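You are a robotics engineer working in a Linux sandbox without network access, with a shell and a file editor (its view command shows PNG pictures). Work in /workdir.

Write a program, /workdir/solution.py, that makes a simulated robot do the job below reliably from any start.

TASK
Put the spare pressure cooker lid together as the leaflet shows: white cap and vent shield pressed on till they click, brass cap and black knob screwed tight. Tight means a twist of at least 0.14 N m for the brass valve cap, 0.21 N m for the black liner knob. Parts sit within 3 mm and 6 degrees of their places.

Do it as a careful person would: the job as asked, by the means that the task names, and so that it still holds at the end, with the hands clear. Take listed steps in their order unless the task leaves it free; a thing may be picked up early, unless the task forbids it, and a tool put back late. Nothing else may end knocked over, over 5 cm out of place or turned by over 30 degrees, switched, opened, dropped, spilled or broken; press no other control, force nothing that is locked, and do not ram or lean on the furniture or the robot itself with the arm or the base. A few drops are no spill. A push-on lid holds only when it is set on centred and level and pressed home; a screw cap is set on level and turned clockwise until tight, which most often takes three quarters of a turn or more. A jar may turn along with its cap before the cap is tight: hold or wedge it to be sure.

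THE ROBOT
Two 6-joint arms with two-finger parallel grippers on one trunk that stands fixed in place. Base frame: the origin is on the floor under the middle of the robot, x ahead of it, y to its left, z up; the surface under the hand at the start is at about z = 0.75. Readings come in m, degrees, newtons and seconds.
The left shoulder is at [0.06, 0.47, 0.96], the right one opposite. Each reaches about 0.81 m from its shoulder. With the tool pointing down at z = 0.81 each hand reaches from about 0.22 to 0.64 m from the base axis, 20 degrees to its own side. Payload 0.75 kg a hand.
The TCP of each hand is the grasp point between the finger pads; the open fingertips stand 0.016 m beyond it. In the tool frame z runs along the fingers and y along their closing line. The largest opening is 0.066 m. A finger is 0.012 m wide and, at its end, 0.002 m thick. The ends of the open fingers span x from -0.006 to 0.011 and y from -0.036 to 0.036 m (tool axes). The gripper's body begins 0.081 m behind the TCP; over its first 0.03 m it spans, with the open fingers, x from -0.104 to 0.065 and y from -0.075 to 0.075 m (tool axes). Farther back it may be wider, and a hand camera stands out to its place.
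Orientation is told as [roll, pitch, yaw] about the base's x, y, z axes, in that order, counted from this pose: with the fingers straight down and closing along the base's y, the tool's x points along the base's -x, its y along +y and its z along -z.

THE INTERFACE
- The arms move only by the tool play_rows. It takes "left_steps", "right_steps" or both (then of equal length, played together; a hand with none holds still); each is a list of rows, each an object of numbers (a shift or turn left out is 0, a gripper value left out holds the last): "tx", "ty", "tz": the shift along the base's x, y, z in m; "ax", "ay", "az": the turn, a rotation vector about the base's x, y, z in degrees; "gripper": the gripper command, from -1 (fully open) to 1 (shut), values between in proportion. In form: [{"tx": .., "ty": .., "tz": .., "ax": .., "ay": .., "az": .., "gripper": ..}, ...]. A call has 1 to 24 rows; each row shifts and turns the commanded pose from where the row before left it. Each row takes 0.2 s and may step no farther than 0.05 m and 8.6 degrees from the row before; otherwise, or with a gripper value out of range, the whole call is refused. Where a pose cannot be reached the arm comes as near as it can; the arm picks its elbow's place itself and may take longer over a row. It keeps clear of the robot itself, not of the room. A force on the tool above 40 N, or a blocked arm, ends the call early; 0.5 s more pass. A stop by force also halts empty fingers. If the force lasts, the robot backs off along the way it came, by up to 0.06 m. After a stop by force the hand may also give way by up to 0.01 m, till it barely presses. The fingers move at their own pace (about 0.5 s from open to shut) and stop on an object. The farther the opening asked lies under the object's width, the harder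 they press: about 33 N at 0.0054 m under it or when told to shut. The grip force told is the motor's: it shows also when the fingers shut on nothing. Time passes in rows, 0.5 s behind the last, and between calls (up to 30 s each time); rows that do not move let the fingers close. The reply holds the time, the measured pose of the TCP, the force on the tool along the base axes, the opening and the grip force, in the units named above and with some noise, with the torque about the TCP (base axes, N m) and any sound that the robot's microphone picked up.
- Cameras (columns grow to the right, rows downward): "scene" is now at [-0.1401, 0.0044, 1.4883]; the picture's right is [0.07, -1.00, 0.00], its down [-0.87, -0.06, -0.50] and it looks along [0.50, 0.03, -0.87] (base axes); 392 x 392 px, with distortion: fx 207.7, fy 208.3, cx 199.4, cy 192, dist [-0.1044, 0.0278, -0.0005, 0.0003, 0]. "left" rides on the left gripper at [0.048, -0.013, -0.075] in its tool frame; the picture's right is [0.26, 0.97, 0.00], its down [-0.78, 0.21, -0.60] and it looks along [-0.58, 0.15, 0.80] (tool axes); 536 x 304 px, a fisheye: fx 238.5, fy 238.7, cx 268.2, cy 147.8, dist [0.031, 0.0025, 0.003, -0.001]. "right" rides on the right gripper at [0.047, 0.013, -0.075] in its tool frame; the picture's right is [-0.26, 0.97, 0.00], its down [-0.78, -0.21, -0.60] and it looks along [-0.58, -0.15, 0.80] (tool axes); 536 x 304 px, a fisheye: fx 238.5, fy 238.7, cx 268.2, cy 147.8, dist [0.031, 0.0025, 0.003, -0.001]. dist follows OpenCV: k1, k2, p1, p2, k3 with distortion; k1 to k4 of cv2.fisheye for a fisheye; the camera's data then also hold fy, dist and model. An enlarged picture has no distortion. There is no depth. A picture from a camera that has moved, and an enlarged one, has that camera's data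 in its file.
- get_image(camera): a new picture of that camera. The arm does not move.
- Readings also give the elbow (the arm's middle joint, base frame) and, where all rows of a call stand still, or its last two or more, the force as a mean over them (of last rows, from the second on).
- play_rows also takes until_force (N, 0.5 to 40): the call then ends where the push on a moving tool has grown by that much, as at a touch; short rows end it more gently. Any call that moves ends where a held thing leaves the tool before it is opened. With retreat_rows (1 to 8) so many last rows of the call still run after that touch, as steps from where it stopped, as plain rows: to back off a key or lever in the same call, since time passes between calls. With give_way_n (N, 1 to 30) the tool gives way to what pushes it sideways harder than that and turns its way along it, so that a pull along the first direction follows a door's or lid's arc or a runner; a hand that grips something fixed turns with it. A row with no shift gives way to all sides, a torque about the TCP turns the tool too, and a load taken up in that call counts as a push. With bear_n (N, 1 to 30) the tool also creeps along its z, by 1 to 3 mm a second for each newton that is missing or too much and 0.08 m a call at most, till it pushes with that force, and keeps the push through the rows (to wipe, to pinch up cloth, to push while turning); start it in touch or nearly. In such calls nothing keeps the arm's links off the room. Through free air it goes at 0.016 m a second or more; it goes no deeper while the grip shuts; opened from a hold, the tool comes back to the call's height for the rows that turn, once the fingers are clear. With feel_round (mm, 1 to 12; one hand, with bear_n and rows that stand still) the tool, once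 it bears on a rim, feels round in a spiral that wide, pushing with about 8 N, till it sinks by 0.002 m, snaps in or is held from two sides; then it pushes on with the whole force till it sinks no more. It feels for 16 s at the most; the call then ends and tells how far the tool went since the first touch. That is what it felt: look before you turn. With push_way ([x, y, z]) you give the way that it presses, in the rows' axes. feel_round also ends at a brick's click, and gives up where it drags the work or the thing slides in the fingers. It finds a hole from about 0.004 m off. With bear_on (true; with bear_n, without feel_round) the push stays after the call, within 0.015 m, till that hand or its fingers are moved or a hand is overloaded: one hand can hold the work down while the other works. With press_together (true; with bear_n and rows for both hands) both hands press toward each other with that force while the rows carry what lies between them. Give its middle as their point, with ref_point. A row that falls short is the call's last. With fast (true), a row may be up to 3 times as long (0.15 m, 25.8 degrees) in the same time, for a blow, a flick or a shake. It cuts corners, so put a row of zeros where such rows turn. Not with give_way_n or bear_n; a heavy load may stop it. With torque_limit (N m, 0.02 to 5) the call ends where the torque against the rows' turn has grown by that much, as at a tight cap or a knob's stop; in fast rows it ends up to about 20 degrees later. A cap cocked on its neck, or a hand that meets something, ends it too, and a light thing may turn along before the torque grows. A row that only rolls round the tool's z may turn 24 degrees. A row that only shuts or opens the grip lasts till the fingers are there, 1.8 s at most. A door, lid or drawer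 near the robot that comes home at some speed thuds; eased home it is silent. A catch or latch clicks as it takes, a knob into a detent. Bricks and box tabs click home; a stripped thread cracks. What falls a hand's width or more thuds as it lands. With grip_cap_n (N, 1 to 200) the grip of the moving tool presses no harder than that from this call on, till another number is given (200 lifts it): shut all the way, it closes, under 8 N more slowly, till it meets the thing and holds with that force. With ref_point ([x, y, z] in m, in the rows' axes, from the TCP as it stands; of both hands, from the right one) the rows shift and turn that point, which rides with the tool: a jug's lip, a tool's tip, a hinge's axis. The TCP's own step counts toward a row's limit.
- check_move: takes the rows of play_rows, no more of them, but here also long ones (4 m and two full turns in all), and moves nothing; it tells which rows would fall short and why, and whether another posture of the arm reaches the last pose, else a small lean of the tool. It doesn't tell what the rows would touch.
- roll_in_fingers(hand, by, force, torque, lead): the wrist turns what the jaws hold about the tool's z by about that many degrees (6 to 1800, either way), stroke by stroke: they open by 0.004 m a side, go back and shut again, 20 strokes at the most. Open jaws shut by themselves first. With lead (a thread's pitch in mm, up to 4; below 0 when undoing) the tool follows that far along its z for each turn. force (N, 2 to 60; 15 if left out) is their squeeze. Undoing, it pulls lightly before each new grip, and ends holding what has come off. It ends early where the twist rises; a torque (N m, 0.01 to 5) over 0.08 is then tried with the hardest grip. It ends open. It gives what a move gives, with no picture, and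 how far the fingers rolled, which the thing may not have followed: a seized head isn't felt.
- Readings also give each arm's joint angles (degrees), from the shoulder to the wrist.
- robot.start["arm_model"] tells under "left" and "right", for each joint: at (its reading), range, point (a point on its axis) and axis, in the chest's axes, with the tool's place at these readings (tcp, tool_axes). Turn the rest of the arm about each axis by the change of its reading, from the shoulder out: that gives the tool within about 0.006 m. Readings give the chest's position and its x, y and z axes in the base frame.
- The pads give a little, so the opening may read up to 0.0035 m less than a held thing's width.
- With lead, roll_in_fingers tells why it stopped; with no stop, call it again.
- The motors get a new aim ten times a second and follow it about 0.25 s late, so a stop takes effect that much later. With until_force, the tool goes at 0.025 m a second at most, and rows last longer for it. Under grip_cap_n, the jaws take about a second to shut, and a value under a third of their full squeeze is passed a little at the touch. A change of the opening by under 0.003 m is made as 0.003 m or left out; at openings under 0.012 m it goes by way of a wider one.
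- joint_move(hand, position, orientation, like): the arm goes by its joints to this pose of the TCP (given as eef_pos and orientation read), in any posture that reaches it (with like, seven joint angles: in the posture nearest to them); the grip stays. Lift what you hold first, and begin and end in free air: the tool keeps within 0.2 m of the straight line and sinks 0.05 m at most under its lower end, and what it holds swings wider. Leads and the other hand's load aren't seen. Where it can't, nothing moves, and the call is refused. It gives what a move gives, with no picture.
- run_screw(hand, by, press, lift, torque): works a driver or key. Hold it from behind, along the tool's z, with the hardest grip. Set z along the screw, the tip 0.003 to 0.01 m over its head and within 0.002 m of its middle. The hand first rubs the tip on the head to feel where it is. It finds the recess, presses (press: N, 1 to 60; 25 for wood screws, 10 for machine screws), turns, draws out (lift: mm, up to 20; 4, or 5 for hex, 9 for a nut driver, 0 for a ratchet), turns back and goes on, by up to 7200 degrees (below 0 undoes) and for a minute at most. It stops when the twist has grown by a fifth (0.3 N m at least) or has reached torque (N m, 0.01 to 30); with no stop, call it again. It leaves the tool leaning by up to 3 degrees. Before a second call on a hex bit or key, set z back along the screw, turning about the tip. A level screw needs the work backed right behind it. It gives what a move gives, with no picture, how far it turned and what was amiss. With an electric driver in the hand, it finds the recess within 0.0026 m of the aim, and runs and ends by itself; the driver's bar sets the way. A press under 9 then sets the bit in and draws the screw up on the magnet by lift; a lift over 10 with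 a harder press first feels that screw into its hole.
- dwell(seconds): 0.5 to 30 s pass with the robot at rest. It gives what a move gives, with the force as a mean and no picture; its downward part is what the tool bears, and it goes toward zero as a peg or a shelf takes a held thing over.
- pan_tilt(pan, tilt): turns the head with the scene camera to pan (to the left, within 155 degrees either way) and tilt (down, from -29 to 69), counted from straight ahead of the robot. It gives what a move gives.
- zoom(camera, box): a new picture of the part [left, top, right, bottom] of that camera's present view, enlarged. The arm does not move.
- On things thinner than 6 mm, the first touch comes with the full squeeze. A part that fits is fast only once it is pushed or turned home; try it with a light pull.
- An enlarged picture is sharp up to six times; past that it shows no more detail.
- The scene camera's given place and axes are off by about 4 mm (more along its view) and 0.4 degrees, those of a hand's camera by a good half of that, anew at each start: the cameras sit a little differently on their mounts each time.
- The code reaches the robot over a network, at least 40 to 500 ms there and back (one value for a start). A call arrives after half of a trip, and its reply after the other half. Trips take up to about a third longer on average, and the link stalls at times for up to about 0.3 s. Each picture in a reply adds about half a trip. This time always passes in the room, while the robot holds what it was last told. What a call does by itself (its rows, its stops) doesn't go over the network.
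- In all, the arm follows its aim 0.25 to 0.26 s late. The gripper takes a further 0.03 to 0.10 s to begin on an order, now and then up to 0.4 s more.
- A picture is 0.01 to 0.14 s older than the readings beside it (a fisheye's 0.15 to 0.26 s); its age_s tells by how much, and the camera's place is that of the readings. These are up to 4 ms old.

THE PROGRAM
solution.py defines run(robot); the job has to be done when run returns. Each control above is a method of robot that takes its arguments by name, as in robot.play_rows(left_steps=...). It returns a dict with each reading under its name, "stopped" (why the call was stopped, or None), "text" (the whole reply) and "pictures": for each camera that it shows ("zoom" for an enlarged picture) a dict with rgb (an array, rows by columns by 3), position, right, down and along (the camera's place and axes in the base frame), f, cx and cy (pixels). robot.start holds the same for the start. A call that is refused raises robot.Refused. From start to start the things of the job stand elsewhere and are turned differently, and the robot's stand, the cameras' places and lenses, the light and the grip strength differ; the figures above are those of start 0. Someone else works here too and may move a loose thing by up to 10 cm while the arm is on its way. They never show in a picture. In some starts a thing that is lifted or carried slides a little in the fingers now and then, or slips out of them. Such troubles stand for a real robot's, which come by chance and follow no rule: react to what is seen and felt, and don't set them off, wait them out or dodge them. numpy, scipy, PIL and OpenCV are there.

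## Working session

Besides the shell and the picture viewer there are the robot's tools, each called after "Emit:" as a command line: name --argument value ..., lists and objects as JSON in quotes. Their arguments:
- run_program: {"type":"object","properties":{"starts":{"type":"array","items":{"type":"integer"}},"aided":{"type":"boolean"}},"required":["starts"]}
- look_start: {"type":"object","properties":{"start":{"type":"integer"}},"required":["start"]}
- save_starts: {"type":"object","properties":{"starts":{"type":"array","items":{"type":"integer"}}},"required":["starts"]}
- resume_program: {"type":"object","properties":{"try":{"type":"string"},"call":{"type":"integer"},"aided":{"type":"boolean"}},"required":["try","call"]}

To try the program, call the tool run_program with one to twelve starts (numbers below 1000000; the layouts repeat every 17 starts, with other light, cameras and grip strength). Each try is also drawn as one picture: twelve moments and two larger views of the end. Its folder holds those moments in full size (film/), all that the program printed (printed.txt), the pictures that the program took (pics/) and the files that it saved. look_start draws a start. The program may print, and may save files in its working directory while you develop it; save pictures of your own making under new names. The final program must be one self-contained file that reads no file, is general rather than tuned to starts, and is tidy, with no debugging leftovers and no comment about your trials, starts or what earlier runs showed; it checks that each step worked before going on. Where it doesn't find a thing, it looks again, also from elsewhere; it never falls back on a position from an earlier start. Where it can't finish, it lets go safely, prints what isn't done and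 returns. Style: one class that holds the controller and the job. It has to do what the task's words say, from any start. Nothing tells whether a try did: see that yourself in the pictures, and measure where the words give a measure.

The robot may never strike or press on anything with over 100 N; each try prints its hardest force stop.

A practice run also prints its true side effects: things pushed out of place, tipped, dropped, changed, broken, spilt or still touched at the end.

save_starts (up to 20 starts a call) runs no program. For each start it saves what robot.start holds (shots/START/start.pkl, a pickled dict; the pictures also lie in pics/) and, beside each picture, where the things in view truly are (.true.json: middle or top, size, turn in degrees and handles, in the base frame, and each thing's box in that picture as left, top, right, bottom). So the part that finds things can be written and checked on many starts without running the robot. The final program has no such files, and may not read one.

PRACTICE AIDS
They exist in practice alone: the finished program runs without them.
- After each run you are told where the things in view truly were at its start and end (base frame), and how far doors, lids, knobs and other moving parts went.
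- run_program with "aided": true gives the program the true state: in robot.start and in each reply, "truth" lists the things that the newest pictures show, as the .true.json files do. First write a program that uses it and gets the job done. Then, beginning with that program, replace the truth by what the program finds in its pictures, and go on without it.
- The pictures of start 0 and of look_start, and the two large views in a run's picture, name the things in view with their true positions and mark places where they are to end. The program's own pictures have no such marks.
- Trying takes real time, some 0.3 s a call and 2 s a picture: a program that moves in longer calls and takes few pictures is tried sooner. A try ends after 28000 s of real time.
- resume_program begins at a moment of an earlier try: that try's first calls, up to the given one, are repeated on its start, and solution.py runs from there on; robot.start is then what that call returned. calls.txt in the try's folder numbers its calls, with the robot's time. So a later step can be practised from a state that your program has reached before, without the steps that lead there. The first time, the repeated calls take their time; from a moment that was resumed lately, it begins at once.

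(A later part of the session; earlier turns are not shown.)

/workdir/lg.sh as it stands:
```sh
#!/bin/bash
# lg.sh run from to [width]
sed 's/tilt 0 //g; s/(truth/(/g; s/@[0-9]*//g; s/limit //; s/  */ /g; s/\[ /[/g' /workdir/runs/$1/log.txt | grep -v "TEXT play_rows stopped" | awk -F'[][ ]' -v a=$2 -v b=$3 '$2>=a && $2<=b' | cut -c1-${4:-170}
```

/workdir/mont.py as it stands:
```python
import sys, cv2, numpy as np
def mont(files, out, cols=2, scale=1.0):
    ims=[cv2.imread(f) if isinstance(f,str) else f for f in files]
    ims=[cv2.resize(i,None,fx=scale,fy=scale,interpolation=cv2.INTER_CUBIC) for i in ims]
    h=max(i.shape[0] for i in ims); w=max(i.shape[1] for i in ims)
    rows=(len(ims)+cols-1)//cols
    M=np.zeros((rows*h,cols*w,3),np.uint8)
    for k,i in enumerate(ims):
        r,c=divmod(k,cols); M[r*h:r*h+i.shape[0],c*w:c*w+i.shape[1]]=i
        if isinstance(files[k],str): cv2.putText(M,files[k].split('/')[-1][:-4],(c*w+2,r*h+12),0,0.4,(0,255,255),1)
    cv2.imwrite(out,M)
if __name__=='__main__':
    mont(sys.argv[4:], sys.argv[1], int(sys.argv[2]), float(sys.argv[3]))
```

```bash
cd /workdir && grep "TRIAL\|UNDER\|GOT\|DRAW\|drag left\|lidfit\|PRINT" runs/050_start179/log.txt | cut -c1-190 | sed -n '8,60p'; cat src/e_find.py
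```

```text
[162 331s]   drag left [ 5.5  2.   1.8 -0.7 -0.5  1.1] F [-14.   12.    1.1] M [-0.01 -0.22 -0.06] (truth [526.  35. 797.] tilt 0 yaw -75.0 @162)
[167 337s]  lidfit 0.69 [-7.36  0.36 -0.11  0.05  0.07  7.2 ]
[167 337s] DRAWN [528.7  37.7 796.1] [521.4  38.1 796. ] lean 0.1 az 167 yaw 14.8 (truth [526.  35. 797.] tilt 0 yaw -75.0 @167)
[183 366s] GOT red float 94
[194 384s] DRAW [521.4  38.1 796. ] lean 0.1 az 167 yaw 14.8 -> [534.3  33.5 796. ]
[205 403s]   drag left [ 3.9  1.   1.2 -0.5 -0.6  0.6] F [-11.6  11.9   2.8] M [ 0.08 -0.01 -0.02] (truth [533.  30. 797.] tilt 0 yaw -77.0 @205)
[210 408s]  lidfit 0.70 [-4.56 -0.13  0.16  0.01 -0.06 -1.17]
[210 408s] DRAWN [534.3  33.5 796. ] [529.8  33.4 796.2] lean 0.1 az 177 yaw 13.6 (truth [534.  30. 797.] tilt 0 yaw -77.0 @210)
[212 412s] TRIAL white cap 220
[238 466s] DRAW [529.8  33.4 796.2] lean 0.1 az 177 yaw 13.6 -> [489.5   0.5 796.2]
[253 498s]   drag left [-7.9 -7.8 -0.5 -0.1  0.  -0.7] F [ 6.1 -4.1  0.3] M [-0.13 -0.13 -0.02] (truth [501.   5. 798.] tilt 0 yaw -79.0 @253)
[258 503s]  lidfit 0.68 [ 5.91  8.03  0.12 -0.15  0.17 -2.46]
[258 503s] DRAWN [489.5   0.5 796.2] [495.4   8.5 796.3] lean 0.2 az 72 yaw 11.2 (truth [500.   6. 797.] tilt 0 yaw -79.0 @258)
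[258 503s] UNDER white cap r 110.0 lean 0
[305 575s] GOT white cap 72
[318 595s] DRAW [495.4   8.5 796.3] lean 0.2 az 72 yaw 11.2 -> [529.8  33.4 796.2]
[332 626s]   drag left [19.7 19.4  0.3  0.2 -0.4  2.3] F [-12.2   5.    1.1] M [-0.12 -0.15 -0.03] (truth [515.  11. 797.] tilt 0 yaw -77.0 @332)
[337 632s]  lidfit 0.21 [-17.79 -13.39  -0.92  -0.1    0.46  -3.5 ]
[337 632s] PRINT trial white cap the lid is not where it was
[347 651s]  lidfit 0.62 [ 0.25 -0.31 -0.1  -0.03 -0.07  0.12]
[352 665s] TRIAL plunger 235
[373 699s] DRAW [510.4  14.2 796. ] lean 0.1 az 131 yaw 12.9 -> [478.6 -31.9 796. ]
[389 733s]   drag left [-18.7 -16.6   0.4  -0.7   0.2  -1.6] F [-5.  13.3  0.7] M [-0.09 -0.21 -0.04] (truth [501. -18. 797.] tilt 0 yaw -81.0 @389)
[394 739s]  lidfit 0.33 [18.29 17.43 -4.32 -0.74 -1.01 -3.85]
[394 739s] PRINT trial plunger the lid is not where it was
[404 758s]  lidfit 0.69 [0.2  0.54 0.48 0.05 0.1  0.07]
[406 763s] TRIAL brass cap 140
[448 837s] DRAW [496.5 -13.7 796.6] lean 0.1 az 1 yaw 9.1 -> [439.7  27.2 796.6]
[463 872s]   drag left [-28.8  19.8   0.2   0.3   0.6   3.2] F [ 4.5 -3.8  2.8] M [ 0.19 -0.14 -0.04] (truth [473.   3. 797.] tilt 0 yaw -80.0 @463)
[468 878s]  lidfit 0.20 [  9.24 -21.57  -0.5   -0.2   -2.25   9.36]
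[468 878s] PRINT trial brass cap the lid is not where it was
[478 898s]  lidfit 0.68 [ 0.76  0.55  0.3  -0.02  0.01  0.06]
[480 904s] TRIAL vent shield 125
[483 913s] TRIAL black knob 220
[506 951s] DRAW [469.3   7.4 796.4] lean 0.1 az 90 yaw 10.1 -> [432.4 -23.3 796.4]
[526 990s]   drag left [-4.5 -5.3  0.1 -0.4  0.2  0. ] F [ 3.3 -2.2  0. ] M [-0.09 -0.22 -0.07] (truth [441. -22. 797.] tilt 0 yaw -82.0 @526)
[531 995s]  lidfit 0.68 [ 3.9   4.48 -0.05  0.01 -0.1  -1.82]
[531 995s] DRAWN [432.4 -23.3 796.4] [436.3 -18.8 796.3] lean 0.1 az 152 yaw 8.3 (truth [440. -22. 797.] tilt 0 yaw -82.0 @531)
[531 995s] UNDER black knob r 109.0 lean 36
[649 1266s] PRINT black knob the black knob is not to be found
[757 1517s] PRINT black knob the black knob is not to be found
[872 1791s] PRINT black knob the black knob is not to be found
[875 1795s] DRAW [436.3 -18.8 796.3] lean 0.1 az 152 yaw 8.3 -> [469.3   7.4 796.4]
[887 1822s]   drag left [17.9 14.7  0.1  0.3 -0.4  2.1] F [-3.9 -1.2  1.1] M [0.15 0.12 0.02] (truth [455. -10. 798.] tilt 0 yaw -81.0 @887)
[892 1828s]  lidfit 0.67 [-18.14 -14.69   0.03   0.03   0.05   0.58]
[892 1828s] DRAWN [469.3   7.4 796.4] [451.2  -7.3 796.4] lean 0.0 az 154 yaw 8.8 (truth [455. -10. 797.] tilt 0 yaw -81.0 @892)

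    # Finding things

    def loose_parts(self):
        return [part for part in self.parts if not part.fitted]

    def level_at(self, point):
        """The height of what a small thing at this point would rest on; it may be in the lid or under its edge."""
        x, y, _ = apply(inv(self.board), point)
        if norm(point[:2] - self.lid[:2, 3]) < 104 and point[2] > LID_FLOOR - 12:
            return PLATE_TOP if any(part.keyed and part.fitted for part in self.parts) else LID_FLOOR
        return BOARD_TOP if abs(x) < BOARD_HALF[0] and abs(y) < BOARD_HALF[1] else TABLE

    def under_lid(self, points, eyes):
        """Whether the lid comes between points and eyes."""
        return covered(LID_BULK, *np.broadcast_arrays(apply(inv(self.lid), points), apply(inv(self.lid), eyes)))

    def find_board(self):
        field = np.array([[x, y, BOARD_TOP] for x in (200, 800) for y in (-720, 720)])
        bare_table = [(x, y, TABLE) for x in (240, 280) for y in range(-300, 301, 20)]
        self.gains['scene'] = tint(self.scene_view(field), bare_table)
        view = self.scene_view(field)
        green = cv2.morphologyEx(colours(view.rgb)['green'].astype(np.uint8), cv2.MORPH_OPEN, np.ones((2, 2)))
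        _, labels, stats, _ = cv2.connectedComponentsWithStats(green)
        if len(stats) < 2:
            raise RuntimeError('the green board is not in sight')
        points = on_level(view, np.argwhere(labels == 1 + stats[1:, cv2.CC_STAT_AREA].argmax())[:, ::-1], BOARD_TOP)
        centre, sides, angle = cv2.minAreaRect(points[:, :2].astype(np.float32))
        yaw = wrap(2 * (angle * DEG + (sides[0] > sides[1]) * np.pi / 2)) / 2
        self.board = pose(turn(2, yaw), np.r_[centre, BOARD_TOP])
        view = self.overview()
        self.board = align([view], board_edges(), self.board, [20, 20, 0.01, 1e-4, 1e-4, 3 * DEG], windows=(8, 5, 3)).T
        return view

    def find_large(self, overview, thing, starts, reach, tilt):
        """Slide a large thing from each start and fit the likeliest in closer pictures; the best fit comes first."""
        slid = [slid_level(overview, thing.shape, T, thing.middle, int(reach * scale(overview, T[:3, 3])))
                for T in starts]
        slid = sorted(slid, key=lambda s: -s[0])[:40]
        fits, yaws = [], SPINS if len(thing.shape) > 1 else [0]
        for _, T in sorted(slid, key=lambda s: -s[0] * colour_match(overview, thing, s[1])):
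            if len(fits) < 5 and all(norm(T[:3, 3] - fit.T[:3, 3]) > 30 and fit.score < 0.45 for fit in fits):
                view = self.scene_view(apply(T, thing.hull * (1.3, 1.3, 1)))
                fits.append(search(view, thing, T @ pose(turn(2, yaws)), 20, [20, 20, 2, tilt, tilt, 10 * DEG])[0])
        return sorted((fit for fit in fits if fit.score > 0.25), key=lambda fit: -fit.score)

    def find_level(self, overview, thing, level):
        """Search the board for a large thing that lies level at a known height."""
        places = apply(self.board, [(x, y, 0) for x in (-120, 0, 120) for y in np.arange(-420, 421, 120)])
        fits = self.find_large(overview, thing, [laid(thing, np.eye(3), at, level) for at in places], 75, 0.1 * DEG)[:1]
        for fit in fits:
            hide(overview, apply(fit.T, thing.hull))
            fit.T = laid(thing, fit.T[:3, :3], fit.T[:3, 3], level)
        return fits

    def find_fallen(self, overview, part):
        """Search all round for a large part, which may lean on something."""
        self.map_heights(without=part)
        hide_skin(overview, apply(self.lid, LID.skin))
        places = apply(self.board, [(x, y, 0) for x in range(-300, 181, 30) for y in range(-540, 541, 30)])
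        return self.find_large(overview, part, [at_rest(self.maps[1], part, at) for at in places], 18, 3 * DEG)

    def find_lid(self, overview):
        lid = SimpleNamespace(**{**vars(LID), 'shape': self.lid_shape()})
        fits = self.find_level(overview, lid, LID_FLOOR + LID.hull[:, 2].min())
        if not fits:
            raise RuntimeError('the lid is not in sight')
        self.lid, self.lid_lost = fits[0].T, False

    def overview(self):
        """A picture of the whole board, with the hands out of the way."""
        for hand in HANDS:
            self.park(hand)
        return self.scene_view(apply(self.board, BOARD_CORNERS * 1.2))

    def head_views(self):
        return [self.scene_view(apply(self.board, [(x, y, 0)]), 84) for x in (-220, 50) for y in (-420, -140, 140, 420)]

    def find_small(self, wanted, views):
        """Rate each small thing in some views as each wanted part, and keep the likeliest places as leads."""
        spots = []
        for view in views:
            for b in BOARD_SOCKETS:
                hide(view, apply(self.board, surface([b], None)), 0)
            for b in self.lid_shape():
                if b.profile[:, 0].max() < 50:
                    hide(view, apply(self.lid, surface([b], None)), 1)
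            for part in self.loose_parts():
                if part.T is not None and part.colour != 'blue':
                    hide(view, apply(part.T, part.hull), 0)
            for pixel in blobs(view, 10 * scale(view, view.subject)):
                at = on_level(view, pixel, LID_FLOOR + 10)
                if self.level_at(at) < LID_FLOOR:
                    at = on_level(view, pixel, BOARD_TOP + 5)
                at = on_level(view, pixel, self.level_at(at) + 10)
                local = apply(inv(self.board), at)
                if in_picture(view, pixel, 15) and at[0] > 190 and local[0] < 165 and -620 < local[1] < 550:
                    spots.append((np.abs(pixel - len(view.rgb) / 2).max(), at, view))
        distinct = []
        for _, at, view in sorted(spots, key=lambda spot: spot[0]):
            if all(norm(at - other) > 12 for other, _ in distinct):
                distinct.append((at, view))
        for part in sorted(wanted, key=lambda part: (part.colour == 'grey', -part.radius)):
            leads = []
            for at, view in distinct:
                starts = [laid(part, R, at, self.level_at(at)) for R in attitudes((0, 90, 180), 10)]
                leads.append((search(view, part, starts, 22, [10, 10, 1.5, 8 * DEG, 8 * DEG, 15 * DEG])[0], view))
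            part.leads = [fit for fit, _ in sorted(leads, key=lambda lead: -lead[0].score) if fit.score > 0.1]
            for view in views if part.leads else ():
                hide(view, apply(part.leads[0].T, part.hull), 0)

    def place_of(self, part):
        return self.lid @ pose(p=part.place) if part.fitted else part.T

    def map_heights(self, without=None):
        """Draw the maps of heights anew, each widened by its margin, leaving out one part."""
        points = [apply(self.lid, LID_SKIN)] + [apply(squared_up(part, self.place_of(part)), part.skin)
                                                for part in self.parts if part is not without and part.T is not None]
        heights = heaped(self.bare_heights, np.vstack(points))
        self.maps = {margin: widened(heights, margin) for margin in (1, 4, 9)}
        self.maps[30] = np.maximum(widened(self.maps[9], 21), BOARD_TOP + 30)

    def look_at(self, point, back, others=()):
        """Bring a hand's camera to see a point that far beyond its pads, from another side than in other views."""
        R = tool_axes(*np.meshgrid(SPINS[::2], np.arange(-10, 41, 10) * DEG)).reshape(-1, 3, 3)
        tools, costs = pose(R, point - R @ (PAD + back * UP)), []
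        sight_line = np.linspace(PAD + back * UP, self.arms['left'].mount[:3, 3], 20)[4:]
        cloud = np.vstack([fingertips(FULL_OPENING), behind_fingertips(FULL_OPENING)])
        for hand in HANDS:
            cameras = apply(tools, self.arms[hand].mount[:3, 3])
            eyes = unit(cameras - point)
            costs.append(awkwardness(hand, tools) + 3 * (np.arccos(eyes[:, 2]) - 40 * DEG) ** 2
                         + 0.002 * norm(self.true_pose(hand)[:3, 3] - point)
                         + 5 * (headroom(self.maps[9], tools, sight_line) < 0) + 6 * self.under_lid(point, cameras)
                         + np.where(headroom(self.maps[30], tools, cloud) > 0, 0, 2)
                         + np.where(headroom(self.maps[9], tools, cloud) > 8, 0, np.inf)
                         + sum(4 * np.maximum(eyes @ unit(view.T[:3, 3] - point) - 0.6, 0) for view in others))
        if not np.isfinite(np.min(costs)):
            return self.look_at(point, back + 30, others) if back < 250 else None
        side, k = np.unravel_index(np.argmin(costs), (2, len(tools)))
        self.go(HANDS[side], tools[k])
        return HANDS[side]

    def sight_sockets(self):
        """Shift the board to where the hands' cameras see its sockets."""
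        steps = []
        for socket in BOARD_SOCKETS:
            at = apply(self.board, socket.at)
            view = self.hand_view(self.look_at(at, 55), ball(at, 40))
            view = shrunk(view, 4 / scale(view, at))
            for part in self.parts:
                if part.T is not None and part.colour != 'blue':
                    hide(view, apply(part.T, part.hull))
            start = slid_level(view, [socket], self.board, socket.at, int(15 * scale(view, at)))[1]
            fit = align([view], [socket], start, [3, 3, 1] + [0.5 * DEG] * 3, socket.at)
            self.dbg = [view], fit, socket
            if fit.score > 0.35 and fit.seen > 0.5:
                steps.append(apply(fit.T, socket.at)[:2] - at[:2])
        if steps:
            self.board = shift(*np.mean(steps, 0)) @ self.board
            self.bare_heights = workstation(self.board)

    def refit_board(self, view, part):
        """Shift the board to where a close picture of a small part shows its edge."""
        hide(view, apply(part.T, part.hull), 4)
        pixels = np.argwhere(view.hidden[::6, ::6] == 0)[:, ::-1] * 6
        pixels = pixels[norm(on_level(view, pixels, BOARD_TOP) - part.T[:3, 3], axis=1) < 55]
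        green = colours(view.rgb[pixels[:, 1], pixels[:, 0]])['green']
        local = np.array([apply(inv(self.board), on_level(view, pixels, z))[:, :2] for z in (TABLE, BOARD_TOP)])
        step = min(((x, y) for x in range(-12, 13) for y in range(-12, 13)), key=lambda step: 4 * norm(step) + (
            (np.abs(local - step) < BOARD_HALF[:2]).all(2).any(0) != green).sum())
        if any(step):
            self.board = self.board @ shift(*step)
            self.bare_heights = workstation(self.board)

    def likely_poses(self, part, centre):
        """The ways in which a part may lie near a point."""
        if not part.large:
            levels = {self.level_at(at) for at in ball(centre, 18)}
            return [laid(part, R, centre, level) for level in levels
                    for R in attitudes((0, 90, 180), 18) + attitudes((28, 152), 8)]
        self.map_heights(without=part)
        poses = [laid(part, np.eye(3), centre, self.level_at(centre))]
        for T in (at_rest(self.maps[1], part, at) for at in ball(centre, 15)[1::3]):
            if all(norm(T[:3, 2] - other[:3, 2]) > 0.04 or abs(T[2, 3] - other[2, 3]) > 4 for other in poses):
                poses.append(T)
        self.map_heights()
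        return [T @ pose(turn(2, yaw)) for T in poses for yaw in (SPINS if part.keyed else [0])]

    def inspect(self, part, lead):
        """Look closely for a part near a pose, from more sides if it is unclear; true if it is there."""
        centre, views, found = apply(lead, part.middle), [], []
        while len(views) < 3:
            hand = self.look_at(centre, 110 if part.large else 55, views)
            if hand is None:
                return False
            view = self.hand_view(hand, ball(centre, part.radius + 32))
            views.append(view)
            if not part.large and centre[2] < LID_FLOOR - 10:
                hide(view, apply(self.lid, LID_RIM))
            tilt = 3 * DEG if part.large else 6 * DEG
            fits = search(view, part, self.likely_poses(part, centre), 22, [20, 20, 4, tilt, tilt, 10 * DEG], 6)
            fine = shrunk(view, 5 / scale(view, centre))
            fits += [rated([fine], part, T, [4, 4, 3, tilt, tilt, 5 * DEG], windows=(9, 6, 4, 2, 2)) for T in found]
            for fit in fits:   # by its outline alone, the brass cap's mouth is easily taken for its dome
                fit.score *= 0.7 if part.name == 'brass cap' and shows_mouth(view, part, fit.T) else 1
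            best = max(fits, key=lambda fit: fit.score)
            rival = max([fit.score for fit in fits if alignment(part, fit.T, best.T) < 0.9], default=0)
            agreed = any(alignment(part, T, best.T) > 0.95 for T in found)
            if best.score > (0.42 if agreed else max(0.58, rival + 0.08)):
                part.T = best.T
                if part.name == 'plunger' and spring_side(view, part, best.T) < 0:
                    part.T = best.T @ pose(turn(0, np.pi), 2 * part.middle)
                if not part.large:
                    self.refit_board(view, part)
                return True
            if best.score < 0.25:
                return False
            found.append(best.T)
            centre = apply(best.T, part.middle)
        return False

    def follow_leads(self, part, leads):
        """Inspect some poses in turn; true if the part is at one of them."""
        part.leads, tried = [], []
        for lead in leads:
            if all(norm(apply(lead, part.middle) - other) > 20 for other in tried):
                tried.append(apply(lead, part.middle))
                self.map_heights()
                if self.inspect(part, lead):
                    return True
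        part.T = None
        return False

    def sweep(self, part, start):
        """Search outward from a point with the hands' cameras; true if the part is found."""
        unseen = apply(self.board, [(x, y, 40) for x in range(-340, 161, 25) for y in range(-600, 551, 25)])
        unseen[:, 2] = [self.level_at(at) + 6 for at in unseen]
        for _ in range(24):
            at = unseen[norm(unseen - start, axis=1).argmin()]
            unseen = unseen[norm(unseen - at, axis=1) > (90 if part.large else 30)]
            if part.large:
                found = self.follow_leads(part, [laid(part, np.eye(3), at, self.level_at(at))])
            else:
                hand = self.look_at(at, 150)
                if hand:
                    view = self.hand_view(hand, ball(at, 170))
                    unseen = unseen[~shown(view, project(view, unseen)) | self.under_lid(unseen, view.T[:3, 3])]
                    self.find_small([part], [view])
                found = self.follow_leads(part, [fit.T for fit in part.leads[:2] if fit.score > 0.3])
            if found or not len(unseen):
                return found
        return False

    def locate(self, part, sweep=True):
        """Find a part with a hand's camera: where it was last seen, where the head finds a lead, or else anywhere."""
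        last_seen = self.lid[:3, 3] if part.T is None else part.T[:3, 3]
        if self.follow_leads(part, [part.T] * (part.T is not None) + [fit.T for fit in part.leads[:3]]):
            return True
        for _ in range(2):
            overview = self.overview()
            if part.large:
                part.leads = self.find_fallen(overview, part)
            else:
                self.find_small([part], self.head_views())
            if self.follow_leads(part, [fit.T for fit in part.leads[:3]]):
                return True
        if sweep and not self.sweep(part, last_seen):
            raise RuntimeError(f'the {part.name} is not to be found')

    def survey(self, pan, tilt):
        """Find the board, the lid and all parts from a pose of the head, and calibrate the arms on the way."""
        for hand in HANDS:
            self.anchor(hand)
            self.park(hand)
        self.call('pan_tilt', pan=pan, tilt=tilt)
        self.lenses['scene'], self.scene_fix = self.call('get_image', camera='scene')['pictures']['scene'], np.eye(4)
        overview = self.find_board()
        ring, plate = (part for part in self.parts if part.large)
        ring.leads = self.find_level(overview, ring, BOARD_TOP)
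        self.find_lid(overview)
        plate.leads = self.find_level(overview, plate, BOARD_TOP)
        for part in self.parts:
            part.T = part.leads[0].T if part.large and part.leads else None
        small = [part for part in self.parts if not part.large]
        self.find_small(small, self.head_views())
        self.bare_heights = workstation(self.board)
        self.map_heights()
        self.calibrate()
        self.board = self.scene_fix @ self.board
        self.bare_heights = workstation(self.board)
        for part in self.parts:
            for fit in part.leads:
                fit.T = self.scene_fix @ fit.T
            part.T = part.leads[0].T if part.leads else None
        for part in sorted(small, key=lambda part: 0 if part.T is None else part.T[1, 3]):
            self.locate(part, sweep=False)
        self.map_heights()
        self.sight_sockets()
```

```bash
cd /workdir && cat src/g_job.py; cat dev/hook.py | head -150
```

```text
    # Fitting

    def seat(self, part):
        """The pose at which a part is set on, less what it has been screwed down since."""
        return self.lid @ pose(p=part.place + max(part.rest - part.pitch * part.turned / (2 * np.pi), 0) * UP)

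    def line_up(self, seat, height, within):
        """Bring the held part to a height over a pose in the lid's frame, by looking at both."""
        held = self.held
        self.refit_lid(held.hand)
        target = self.lid @ shift(z=height) @ seat @ held.grasp
        if norm(target[:3, 3] - self.true_pose(held.hand)[:3, 3]) > 4:
            self.line(held.hand, target, 3)
        self.settle(held.hand, target, inv(held.grasp)[:3, 3], within)

    def insert(self):
        """Lower the held part into its seat; where it stands on the edge, lift it and try a little to one side."""
        held, part = self.held, self.held.part
        clear, entry = part.clear - part.rest, part.entry - part.rest
        spins = np.zeros(1) if part.keyed else SPINS
        seat = self.carry(self.seat(part) @ pose(turn(2, spins)), clear + 10)
        seat = inv(self.lid) @ seat
        self.line_up(seat, clear + 4, 1.0)
        for side in [(0, 0), (0, 0), (0.9, 0), (-0.9, 0), (0, 0.9), (0, -0.9)]:
            self.check_held()
            self.line_up(shift(*side) @ seat, entry + 2, 0.45)
            for height in np.arange(entry - 1, -7, -2.5):
                reached = self.lower(self.lid @ shift(*side) @ seat, height)
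                if reached > height + 4 or reached < 0.5 and not part.fixing:
                    break
            if reached < min(2.5, entry / 2):
                held.seated = True
                return
            self.line(held.hand, shift(z=entry + 3 - reached) @ self.true_pose(held.hand), 3)
        raise RuntimeError(f'the {part.name} does not go into its seat')

    def regrip(self, part):
        """Grip a part on its seat; one that is screwed, so that the hand has room for a long clockwise stroke."""
        self.map_heights(without=part)
        part.T = self.seat(part)
        pitch, holds = grasps(part)
        costs = self.taking_costs(part, part.T)
        room = np.minimum(np.maximum(1.2 - costs, 0).sum(-1), 16) - 3 * np.abs(pitch) - np.minimum(costs.min(-1), 50)
        side, kind = np.unravel_index((room - 99 * (np.abs(pitch - 25 * DEG) > 26 * DEG)).argmax(), room.shape)
        hand, grasp = HANDS[side], holds[kind, costs[side, kind].argmin()]
        first, last = self.stroke(part, hand, part.T @ grasp) if part.fixing == 'screw' else (0, 0)
        self.reach_for(part, hand, pose(turn(2, first)) @ grasp)
        part.failed_grasps.pop()
        self.held.seated = True
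        return first - last

    def bear_down(self, most, give):
        """Push harder and harder till something clicks, or the hand sinks by more than the part can give."""
        start = T = self.held_pose()
        for push in range(4, most + 1, 2):
            if self.clicked or self.lower(T, 0, push) < -give:
                return
            strayed = np.clip(self.held_pose()[:3, 3] - start[:3, 3], -1, 1)
            T = pose(p=strayed * (-0.8, -0.8, 0)) @ T   # keeps the push straight

    def press(self, part):
        """Press the part till it clicks home: in the fingers, and if they slip, with their tips from above."""
        if not self.clicked:
            if not self.held:
                self.regrip(part)
            self.bear_down(24, 2.5)
        if not self.clicked:
            hand = self.held.hand
            self.let_go()
            self.anchor(hand)
            self.refit_lid(hand, part)
            self.fingers(hand, 0)
            R, top = self.true_pose(hand)[:3, :3], apply(self.seat(part), part.height * UP)
            tool = pose(R, top - min(FINGER_TIP[::2] @ R.T, key=lambda tip: tip[2]))
            for height in (6, 3, 0):
                self.settle(hand, shift(z=height) @ tool, within=1.2)
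            self.held = SimpleNamespace(hand=hand, part=part, grasp=inv(self.seat(part)) @ tool, seated=True)
            self.lower(self.seat(part), -3)
            self.bear_down(30, 6)
        if not self.clicked:
            raise RuntimeError(f'the {part.name} did not click')
        part.fastened = True

    def stroke(self, part, hand, tool, lead=150 * DEG):
        """Where the best clockwise stroke round a part starts, at most lead before a tool pose, and where it ends."""
        angles = np.arange(lead, -151 * DEG, -2.5 * DEG)
        costs = holding_costs(self.maps, part, hand, spun(tool, self.seat(part), angles))
        stretch = np.cumsum(np.isinf(costs))
        passable = np.isfinite(costs) & (stretch == stretch[np.argmin(np.abs(angles) + 9 * np.isinf(costs))])
        worth = np.cumsum(np.where(passable, np.clip(costs.min() + 0.4, 1.1, 2.5) - costs, -99))
        span = angles[:, None] - angles
        allowed = (span >= 0) & (span < STROKE) & ((lead > 0) | (angles == 0))[:, None]
        first, last = np.unravel_index(np.where(allowed, worth - worth[:, None], -1).argmax(), span.shape)
        return angles[first], angles[last]

    def twist(self, part, angle, push):
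        """One quick clockwise stroke, which also draws the lid back if it has strayed; true if the twist rose."""
        hand, axis = self.held.hand, pose(p=self.held_pose()[:3, 3])
        tool, shares = self.true_pose(hand), np.linspace(0, 1, int(angle / (5.4 * DEG)) + 2)[1:]
        strayed = (self.lid[:3, 3] - self.lid_home) * (1, 1, 0)
        back = -unit(strayed) * np.clip(0.5 * (norm(strayed) - 15), 0, 3) * angle / STROKE
        path = pose(p=np.minimum(3 * shares, 1)[:, None] * back) @ spun(tool, axis, -angle * shares)
        stopped = self.follow(hand, path, push, torque_limit=SNUG)
        part.turned -= np.arctan2(*(self.true_pose(hand) @ inv(tool))[1::-1, 0])
        return stopped

    def tighten(self, part, angle, push):
        """Turn on in small steps, over which the fingers may slip; true if the twist passed the part's torque."""
        hand, axis = self.held.hand, pose(p=self.held_pose()[:3, 3])
        tool, felt = self.true_pose(hand), []
        for step in np.arange(5 * DEG, np.clip(angle, 30 * DEG, 52 * DEG), 5 * DEG):
            self.follow(hand, spun(tool, axis, [2.5 * DEG - step, -step]), push)
            felt.append(self.readings[hand + '_moment'][2] - WRIST_FRICTION)
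            if felt[-1] > 1.8 * part.torque:
                break
        self.dbg = felt
        return max(felt) > part.torque

    def wind_back(self, part):
        """Open the fingers, go back round the part and grip it anew; returns the length of the next stroke."""
        grasp = self.held.planned
        self.relax()
        hand = self.open_fingers()
        tool, axis = self.true_pose(hand), pose(p=part.T[:3, 3])
        first, last = self.stroke(part, hand, tool)
        if first - last < STROKE / 2:
            self.line(hand, backed_off(tool, 28), 5)
            self.refit_lid(hand, part, pinned=True)
            return self.regrip(part)
        self.follow(hand, spun(tool, axis, np.linspace(0, first, int(abs(first) / (7 * DEG)) + 2)))
        self.anchor(hand)
        self.refit_lid(hand, part, pinned=True)
        self.map_heights(without=part)
        spin = np.arctan2(*(self.true_pose(hand) @ inv(grasp))[1::-1, 0])
        part.T = pose(turn(2, spin), self.seat(part)[:3, 3])
        self.settle(hand, part.T @ grasp, within=1.3)
        self.grip(part, hand, grasp)
        self.held.seated = True
        return first - last

    def screw(self, part):
        """Turn the part in quick, light strokes till it is snug, then in slow ones till it is twice felt tight."""
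        if self.held:
            self.lower(self.held_pose(), 0, 5)
            self.twist(part, -self.stroke(part, self.held.hand, self.true_pose(self.held.hand), 0)[1], 5)
            self.let_go()
        angle, push, snug, felt_tight = self.regrip(part), 4, False, 0
        for _ in range(45):
            if snug:
                snug = self.tighten(part, angle, push)
                felt_tight += snug
            else:
                snug = self.twist(part, angle, push)
            if felt_tight == 2:
                part.fastened = True
                return
            lid, angle = self.lid, self.wind_back(part)
            if difference(self.lid, lid)[5] < -10 * DEG:   # the lid turned along, so it is held down harder
                push = min(push + 5, 19)
        raise RuntimeError(f'the {part.name} does not get tight')

    def height_over_place(self, part, hand):
        """How far over its place a hand's camera sees a part sit squarely; infinite if it does not."""
        view = self.refit_lid(hand, part)
        place = self.lid @ pose(p=part.place)
        points, tangents = outline(part.shape, apply(inv(place), view.T[:3, 3]), 2 / scale(view, place[:3, 3]))
        seen = ~covered(self.lid_shape() + LID_BULK, points + part.place, apply(inv(self.lid), view.T[:3, 3]))
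        spread = [0.7, 0.7, 4, 2 * DEG, 2 * DEG, 2 * DEG]
        fit = max((align([view], (points[seen], tangents[seen]), shift(z=z) @ place, spread, windows=(4, 3, 2, 2))
                   for z in np.arange(-1.5, 8, 1.5)), key=lambda fit: fit.score)
        off = difference(fit.T, place)
        self.dbg = view, fit, (points[seen], tangents[seen]), off
        square = norm(off[:2]) < 2.8 and norm(off[3:5]) < (1.5 if part.large else 5) * DEG
        return off[2] if square and fit.score * colour_match(view, part, fit.T) > 0.3 else np.inf

    def sits(self, part, slack):
        """Whether a part is seen at its place, or at most slack over it; if not at first, from other sides too."""
        centre, views = apply(self.lid, part.place + part.middle), []
        hand = min(HANDS, key=lambda hand: norm(self.true_pose(hand)[:3, 3] - centre))
        for attempt in range(3):
            if attempt or part.large or norm(self.true_pose(hand)[:3, 3] - centre) > 80:
                self.map_heights()
                hand = self.look_at(centre, 110 if part.large else 70, views)
            if self.height_over_place(part, hand) < slack + 2.2:
                return True
            views.append(SimpleNamespace(T=self.true_pose(hand) @ self.arms[hand].mount))
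        return False

    def recover(self):
        """After a mishap, lift both hands, set down what is still held and look for the lid if it was lost."""
        held = self.held
        for hand in HANDS:
            self.anchor(hand)
            if held and held.hand == hand and (held.seated or self.opening(hand) < held.part.width - 8):
                self.open_fingers()
            if np.abs(self.read_joints(hand) - PARKED[hand]).max() > 5 * DEG:
                self.line(hand, backed_off(self.true_pose(hand), 25), 5)
        if self.held:
            self.set_aside()
        if self.lid_lost:
            self.find_lid(self.overview())
            self.map_heights()
            self.refit_lid(self.look_at(self.lid[:3, 3], 130))

    def fit(self, part):
        """Do one step of the leaflet and see that it is done, trying again as needed."""
        for attempt in range(8):
            try:
                if attempt:
                    self.recover()
                elif norm(self.lid[:3, 3] - self.lid_home) > 28 and self.lid_can_go(self.lid_home):
                    self.draw_lid(self.lid_home)
                near = attempt and part.T is not None and norm(part.T[:3, 3] - self.seat(part)[:3, 3]) < 45
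                if not (near and self.sits(part, part.rest if part.fixing else 0)):
                    part.fastened, part.turned = False, 0.0
                    self.fetch(part)
                    self.clicked = False
                    self.insert()
                if part.fixing == 'press' and not part.fastened:
                    self.press(part)
                if part.fixing == 'screw' and not part.fastened:
                    self.screw(part)
                if self.held:
                    self.let_go()
                if self.sits(part, 0):
                    part.fitted = True
                    return
                part.fastened &= part.fixing == 'press'
            except Exception as trouble:
                print(f'{part.name}: {trouble}')
        raise RuntimeError(f'the {part.name} could not be fitted')

    def leave(self):
        """Let go of everything safely and draw both hands back."""
        try:
            self.recover()
        except Exception as trouble:
            print(trouble)
        for hand in HANDS:
            try:
                if self.held and self.held.hand == hand:
                    self.let_go()
                self.park(hand)
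            except Exception as trouble:
                print(trouble)

    def prepare(self):
        """Survey the work, if need be again with the head turned another way."""
        for pan, tilt in (0, 48), (6, 54), (-6, 44):
            try:
                return self.survey(pan, tilt)
            except Exception as trouble:
                print(f'survey: {trouble}')
        raise RuntimeError('the work could not be made out')

    def assemble(self):
        """The whole job."""
        try:
            self.prepare()
            for part in self.parts:
                self.fit(part)
        except RuntimeError as trouble:
            print(trouble)
        self.leave()
        missing = [part.name for part in self.loose_parts()]
        print('Not fitted: ' + ', '.join(missing) if missing else 'The lid is put together.')


# ---- development hooks
import pickle, time, traceback
np.set_printoptions(precision=2, suppress=True, linewidth=200)
_LOG = []; _S = SimpleNamespace(job=None, n=0, truth={}, f=None, data=[], t0=time.time())
def log(*a):
    if _S.f is None: _S.f = open('log.txt', 'w')
    print(f'[{_S.n} {_S.job.readings["time_s"]:.0f}s]' if _S.job else '', *a, file=_S.f, flush=True)
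def slim(v): return SimpleNamespace(**{k: x for k, x in vars(v).items() if k not in ('gx', 'gy', 'smooth', 'maps')})
def fat(v):
    w = make_view(v.rgb, v.f, v.centre, v.T); vars(w).update(vars(v)); return w
def dump(name, obj): pickle.dump(obj, open(name + '.pkl', 'wb'))
def overlay(view, items, z=1):
    im = cv2.resize(view.rgb[:, :, ::-1], None, fx=z, fy=z, interpolation=cv2.INTER_CUBIC).copy()
    for c in cv2.findContours(view.hidden.copy(), cv2.RETR_LIST, cv2.CHAIN_APPROX_SIMPLE)[0]: cv2.polylines(im, [(c * z).astype(np.int32)], True, (255, 160, 0), 1)
    for (shape, T), col in zip(items, [(255, 0, 255), (0, 255, 255), (255, 255, 0), (0, 0, 255)] * 9):
        uv = traced(view, shape, T, 5 / z / scale(view, T[:3, 3]))[1]
        for u in uv[in_picture(view, uv)]: cv2.circle(im, tuple(np.round(((u + .5) * z - .5) * 8).astype(int)), 7, col, -1, cv2.LINE_AA, 3)
    return im
def snap(tag, view, items, text=''):
    im = overlay(view, items); cv2.putText(im, f'{_S.n} {tag} {text}', (3, 14), 0, .5, (0, 0, 0), 3); cv2.putText(im, f'{_S.n} {tag} {text}', (3, 14), 0, .5, (0, 255, 255), 1)
    cv2.imwrite(f'v{_S.n:04d}_{tag}.jpg', im)
def desc(T): return f'{np.round(T[:3, 3], 1)} lean {lean(T) / DEG:.1f} az {np.arctan2(T[1, 2], T[0, 2]) / DEG:.0f} yaw {np.arctan2(T[1, 0], T[0, 0]) / DEG:.1f}'
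def wrap_method(name, after=None, before=None):
    old = getattr(LidAssembler, name, None)
    if old is None: return
    def new(self, *a, **k):
        _S.job = self
        if before: before(self, *a, **k)
        r = old(self, *a, **k)
        if after: after(self, r, *a, **k)
        return r
    setattr(LidAssembler, name, new)
def _call(self, r, control, **k):
    _S.n += 1
    for t in r.get('truth') or []: _S.truth[t['name']] = dict(t, n=_S.n)
    if r.get('stopped'): log('STOPPED', control, r['stopped'])
    known = ('time_s', 'left_', 'right_', 'chest', 'head pan', 'truth')
    extra = [l for l in r['text'].splitlines() if l.strip() and not l.startswith(known) and 'joints allow' not in l]
    if extra and control not in ('zoom', 'get_image'): log('TEXT', control, ' | '.join(extra)[:400])
wrap_method('call', _call)
TN=dict(zip(['red float','white cap','plunger','brass cap','vent shield','sealing ring','liner plate','black knob'],['red float','white float cap','safety valve plunger','brass valve cap','vent shield','blue sealing ring','aluminum liner plate','black liner knob']))
DU = np.r_[1, 1, 1, DEG, DEG, DEG]
def truth_pose(name):
    t = _S.truth[TN.get(name, name)]; return np.array(t['centre']) * 1000, t
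def tr(name):
    if TN.get(name, name) not in _S.truth: return ''
    c, t = truth_pose(name); return f'(truth {c} tilt {t["tilt"]} yaw {t["yaw"]} @{t["n"]})'
def _view(s, r, *a, **k): _S.view = r
wrap_method('hand_view', _view)
wrap_method('sight_lid', lambda s, r, view, doubt: log('lid', round(r.score, 2), desc(r.T)) if r.score < .5 else 0)
wrap_method('calibrate_mount', lambda s, r, h: log('mount', h, r) if not r else 0)
wrap_method('calibrate', lambda s, r: log('calib', desc(s.lid), tr('spare cooker lid'), *[s.arms[h].errors / DEG for h in HANDS], s.gains))
wrap_method('find_small', lambda s, r, wanted, *a: log('leads', [(p.name, [(round(float(f.score), 2), apply(f.T, p.middle).round()) for f in p.leads[:2]]) for p in wanted]))
wrap_method('inspect', lambda s, r, p, lead: (log('inspect', p.name, r, *((apply(p.T, p.middle).round(1), f'lean {lean(p.T)/DEG:.1f}') if r else ()), tr(p.name)), snap('insp', _S.view, [(p.shape, p.T if r else lead)], p.name)))
def _plan(s, r, p, **k):
    if r is None: return log('PLAN none', p.name)
    h, g, T, last = r.hand, r.grasp, r.goal, r.last
    log('PLAN', p.name, h, 'last' if last else 'stage', f'pitch {np.arctan2(np.hypot(*g[:2, 2]), -g[2, 2]) / DEG * -np.sign(g[2, 0]):.0f}', 'q pick', (joints(h, p.T @ g) / DEG).round(), 'put', (joints(h, T @ g) / DEG).round(), desc(T))
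wrap_method('plan', _plan)
def _pre(s, *a, **k): _S.old = SimpleNamespace(lid=s.lid, grasp=s.held.grasp if s.held else None)
wrap_method('settle', lambda s, r, h, *a, **k: log(f' settle {_S.n - _S.n0}x {r:.1f}', (difference(a[0], s.true_pose(h), *a[1:2] or [PAD]) / DU).round(1), forces(s, h) if r > 1.8 else ''), lambda s, *a, **k: setattr(_S, 'n0', _S.n))
wrap_method('fingers', lambda s, r, h, o: log(f' fingers {o:.1f} -> {r:.1f} F {s.readings[h + "_grip_force"]}'))
def forces(s, h): return f'F {np.array(s.readings[h + "_contact_force"])} M {np.array(s.readings[h + "_moment"])}'
def _lower(s, r, T, depth, force=0):
    h = s.held.hand; log(f' lower to {depth:.1f} push {force:.0f} -> {r:.1f}', (difference(s.true_pose(h) @ inv(s.held.grasp), T) / DU).round(1), forces(s, h))
wrap_method('lower', _lower)

def save(j, tag=''):
    dump(f'state{_S.n}{tag}', ({k: v for k, v in vars(j).items() if k not in ('robot', 'maps', 'readings', 'bare_heights', 'dbg')}, _S.n, _S.truth))
def begin(robot, path=None):
    if path is None:
        j = LidAssembler(robot); _S.job = j
        for t in robot.start.get('truth') or []: _S.truth[t['name']] = dict(t, n=0)
        return j
    j = LidAssembler.__new__(LidAssembler); _S.job = j
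    state, _S.n, _S.truth = pickle.load(open(path, 'rb')); vars(j).update(state)
    for p, q in zip(j.parts, leaflet_parts()):
        vars(p).update({k: v for k, v in vars(q).items() if k not in vars(p) or k not in ('T', 'fitted', 'fastened', 'leads', 'failed_grasps', 'turned')})
    vars(j).setdefault('stud', lid_stud()); vars(j).setdefault('clicked', False); vars(j).setdefault('bad_stages', []); vars(j).setdefault('lid_lost', False); vars(j).setdefault('lid_home', j.lid[:3, 3])
    j.robot, j.readings = robot, dict(robot.start); j.bare_heights = workstation(j.board); j.map_heights(without=j.held.part if j.held else None)
    return j

def _hop(s, r, p, h):
    v, fit, pts, off = s.dbg; log(f'SITS {p.name} {r:.1f} score {fit.score:.2f} col {colour_match(v, p, fit.T):.2f}', (off / DU).round(1), tr(p.name), tr('spare cooker lid')); snap('sits', v, [(pts, fit.T)], f'{r:.1f} {fit.score:.2f}')
wrap_method('height_over_place', _hop)
wrap_method('tighten', lambda s, r, p, a, push: log('TIGHTEN', r, np.array(s.dbg), tr('spare cooker lid')))
wrap_method('refit_board', lambda s, r, v, p: log(' board', desc(s.board)))
wrap_method('twist', lambda s, r, p, a, push: log(f'TWIST {a / DEG:.0f} {r} push {push} total {p.turned / DEG:.0f}', forces(s, s.held.hand), 'q', (s.read_joints(s.held.hand) / DEG).round(), tr(p.name), tr('spare cooker lid')))
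wrap_method('fit', lambda s, r, p: (log('FITTED', p.name, f'real {time.time() - _S.t0:.0f}'), save(s)))
wrap_method('recover', None, lambda s: log('RECOVER'))
def print(*a, _p=print, **k):
    if 'file' not in k:
        log('PRINT', *a)
        import sys
        if sys.exc_info()[0] not in (None, RuntimeError): log(traceback.format_exc())
    _p(*a, **k)

def snaps(tag, views, items, text=''):
    ims = [overlay(v, items) for v in views]; h = max(len(i) for i in ims)
    im = np.hstack([cv2.resize(i, (h, h)) for i in ims])
    for c, w in (((0, 0, 0), 3), ((0, 255, 255), 1)): cv2.putText(im, f'{_S.n} {tag} {text}', (3, 34), 0, .6, c, w)
    cv2.imwrite(f'v{_S.n:04d}_{tag}.jpg', im)
def wrap_always(name, after):
    old = getattr(LidAssembler, name)
    def new(s, *a, **k):
        was = SimpleNamespace(lid=s.lid, grasp=s.held.grasp if s.held else None, T={p.name: p.T for p in s.parts + [s.stud]}); s.dbg = None
        try: return old(s, *a, **k)
        finally:
            if s.dbg is not None: after(s, was, s.dbg[0], s.dbg[1], *a, **k)
    setattr(LidAssembler, name, new)
wrap_always('refit_loose', lambda s, was, vs, f, h, p: (log(f' loose {f.score:.2f}', difference(f.T, was.T[p.name], p.middle) / DU), snaps('loose', vs, [(p.shape, f.T)], f'{p.name} {f.score:.2f}')))
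wrap_always('refit_held', lambda s, was, vs, f: (log(f' held {f.score:.2f}', difference(inv(s.held.grasp), inv(was.grasp), apply(was.grasp, PAD)) / DU), snaps('held', vs, [(s.held.part.shape, f.T)], f'{f.score:.2f}')))
wrap_always('refit_lid', lambda s, was, vs, f, *a, **k: (log(f' lidfit {f.score:.2f}', difference(f.T, was.lid) / DU), snaps('lid', vs, [(s.dbg[2], f.T)], f'{f.score:.2f}')))
wrap_method('grip', lambda s, r, p, h, g: log(' gripped', tr('spare cooker lid')) if p.turned else 0)
wrap_method('survey', lambda s, r, *a: (log('SURVEYED', f'real {time.time() - _S.t0:.0f}'), save(s)))
wrap_method('sweep', lambda s, r, *a: log('SWEPT', r), lambda s, p, st: log('SWEEP', p.name))
wrap_method('open_fingers', lambda s, r: log(' released', *[tr(p.name) for p in s.parts if p is _S.part]) if not _S.part.turned else 0, lambda s: setattr(_S, 'part', s.held.part))

def _pc(s, r, poses):
    if len(poses) <= 48 and not np.isfinite(r[0] if len(poses) == 28 else r.min()):
        h = s.held; tools = poses @ h.grasp; g = h.grasp
        log('INFEASIBLE', h.part.name, len(poses), 'best', r.min().round(2), 'awk', awkwardness(h.hand, tools)[[0]], awkwardness(h.hand, tools).min(), 'q', (joints(h.hand, tools[0]) / DEG).round(),
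            'tips', headroom(s.maps[1], tools, fingertips(h.part.width + 5.6))[0].round(1), 'body', headroom(s.maps[9], tools, behind_fingertips(h.part.width + 5.6))[0].round(1),
            'off plan', (difference(g, h.planned, PAD) / DU).round(1)); save(s, '')
wrap_method('placing_costs', _pc)

wrap_method('draw_lid', lambda s, r, place: log('DRAWN', place.round(1), desc(s.lid), tr('spare cooker lid')), lambda s, place: log('DRAW', desc(s.lid), '->', place.round(1)))
def _line(s, r, h, T, *a, **k):
    if s.held and s.held.part is s.stud: log('  drag left', (difference(T, s.true_pose(h), PAD) / DU).round(1), forces(s, h), tr('spare cooker lid'))
wrap_method('line', _line)
```

```bash
cd /workdir && ./lg.sh 050_start179 480 540 200 | grep -v "settle\|fingers"; ls runs/050_start179/v05[0-9]*_insp.jpg | head -12; python3 mont.py tmp/m.jpg 4 0.5 $(ls runs/050_start179/v05[0-9]*_insp.jpg | head -8)
```

```text
[480 904s] board [562.4 33.6 761.9] lean 0.0 az -47 yaw 0.2
[480 904s] inspect vent shield True [354.8 -260.7 764.2] lean 0.2 ( [357. -264. 762.] yaw -61.0 )
[480 904s] TRIAL vent shield 125
[480 904s] PLAN vent shield right stage pitch -10 q pick [34. 29. 109. 2. 52. 10.] put [62. 44. 79. 12. 55. 100.] [270. -0. 750.] lean 0.0 az 81 yaw -67.5
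[480 904s] SKIP
[483 913s] board [562.4 33.6 761.9] lean 0.0 az -47 yaw 0.2
[483 913s] inspect black knob True [453.4 -162.6 773.6] lean 0.1 ( [457. -167. 772.] yaw 141.0 )
[483 913s] TRIAL black knob 220
[483 913s] PLAN black knob right stage pitch -5 q pick [40. 44. 75. -4. 64. -48.] put [47. 31. 104. 0. 50. 2.] [330. -180. 750.] lean 0.0 az 45 yaw -45.0
[487 920s] loose 0.70 [0.67 -0.15 0.08 -0.16 -0.22 0. ]
[489 922s] loose 0.65 [0.22 -0.08 -0.08 -0.01 0. -0. ]
[493 928s] held 0.58 [-0.13 -0.1 0.05 -0.02 0.14 0.02]
[496 933s] held 0.59 [0. 0.02 -0.06 -0.04 -0.11 -0. ]
[501 942s] lower to 0.0 push 0 -> 2.9 [-0.4 0.6 2.9 0.2 0.1 -0.4] F [-4.4 -4. 9.1] M [-0.06 0.3 -0.09]
[502 943s] lower to -2.0 push 0 -> 2.4 [1. 1.7 2.4 0.5 -0.2 -0. ] F [-0.7 0.8 8.7] M [-0.13 0.35 -0.06]
[503 944s] released ( [357. -94. 768.] tilt 36 yaw 135.0 )
[506 951s] board [559.4 33.6 761.9] lean 0.0 az -47 yaw 0.2
[506 951s] inspect black knob True [352.9 -89.2 768.3] lean 36.4 ( [357. -94. 768.] tilt 36 yaw 136.0 )
[506 951s] DRAW [469.3 7.4 796.4] lean 0.1 az 90 yaw 10.1 -> [432.4 -23.3 796.4]
[513 968s] loose 0.69 [0.65 -0.63 -0.54 0.32 0.39 -0. ]
[515 970s] loose 0.76 [-0.31 -0.67 -0.42 0.33 0.41 -0. ]
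[526 990s] drag left [-4.5 -5.3 0.1 -0.4 0.2 0. ] F [3.3 -2.2 0. ] M [-0.09 -0.22 -0.07] ( [441. -22. 797.] yaw -82.0 )
[527 991s] lower to 0.0 push 0 -> 0.1 [-0.1 0.4 0.1 0.1 0. -0.1] F [5.9 -7.5 -0.8] M [-0.24 -0.11 -0.03]
[528 992s] released
[531 995s] lidfit 0.68 [3.9 4.48 -0.05 0.01 -0.1 -1.82]
[531 995s] DRAWN [432.4 -23.3 796.4] [436.3 -18.8 796.3] lean 0.1 az 152 yaw 8.3 ( [440. -22. 797.] yaw -82.0 )
[531 995s] UNDER black knob r 109.0 lean 36
[535 1009s] inspect black knob False ( [357. -94. 768.] tilt 36 yaw 136.0 )
runs/050_start179/v0506_insp.jpg
runs/050_start179/v0535_insp.jpg
runs/050_start179/v0548_insp.jpg
runs/050_start179/v0553_insp.jpg
runs/050_start179/v0567_insp.jpg
runs/050_start179/v0572_insp.jpg
runs/050_start179/v0581_insp.jpg
runs/050_start179/v0587_insp.jpg
runs/050_start179/v0597_insp.jpg
runs/050_start179/v0599_insp.jpg
```

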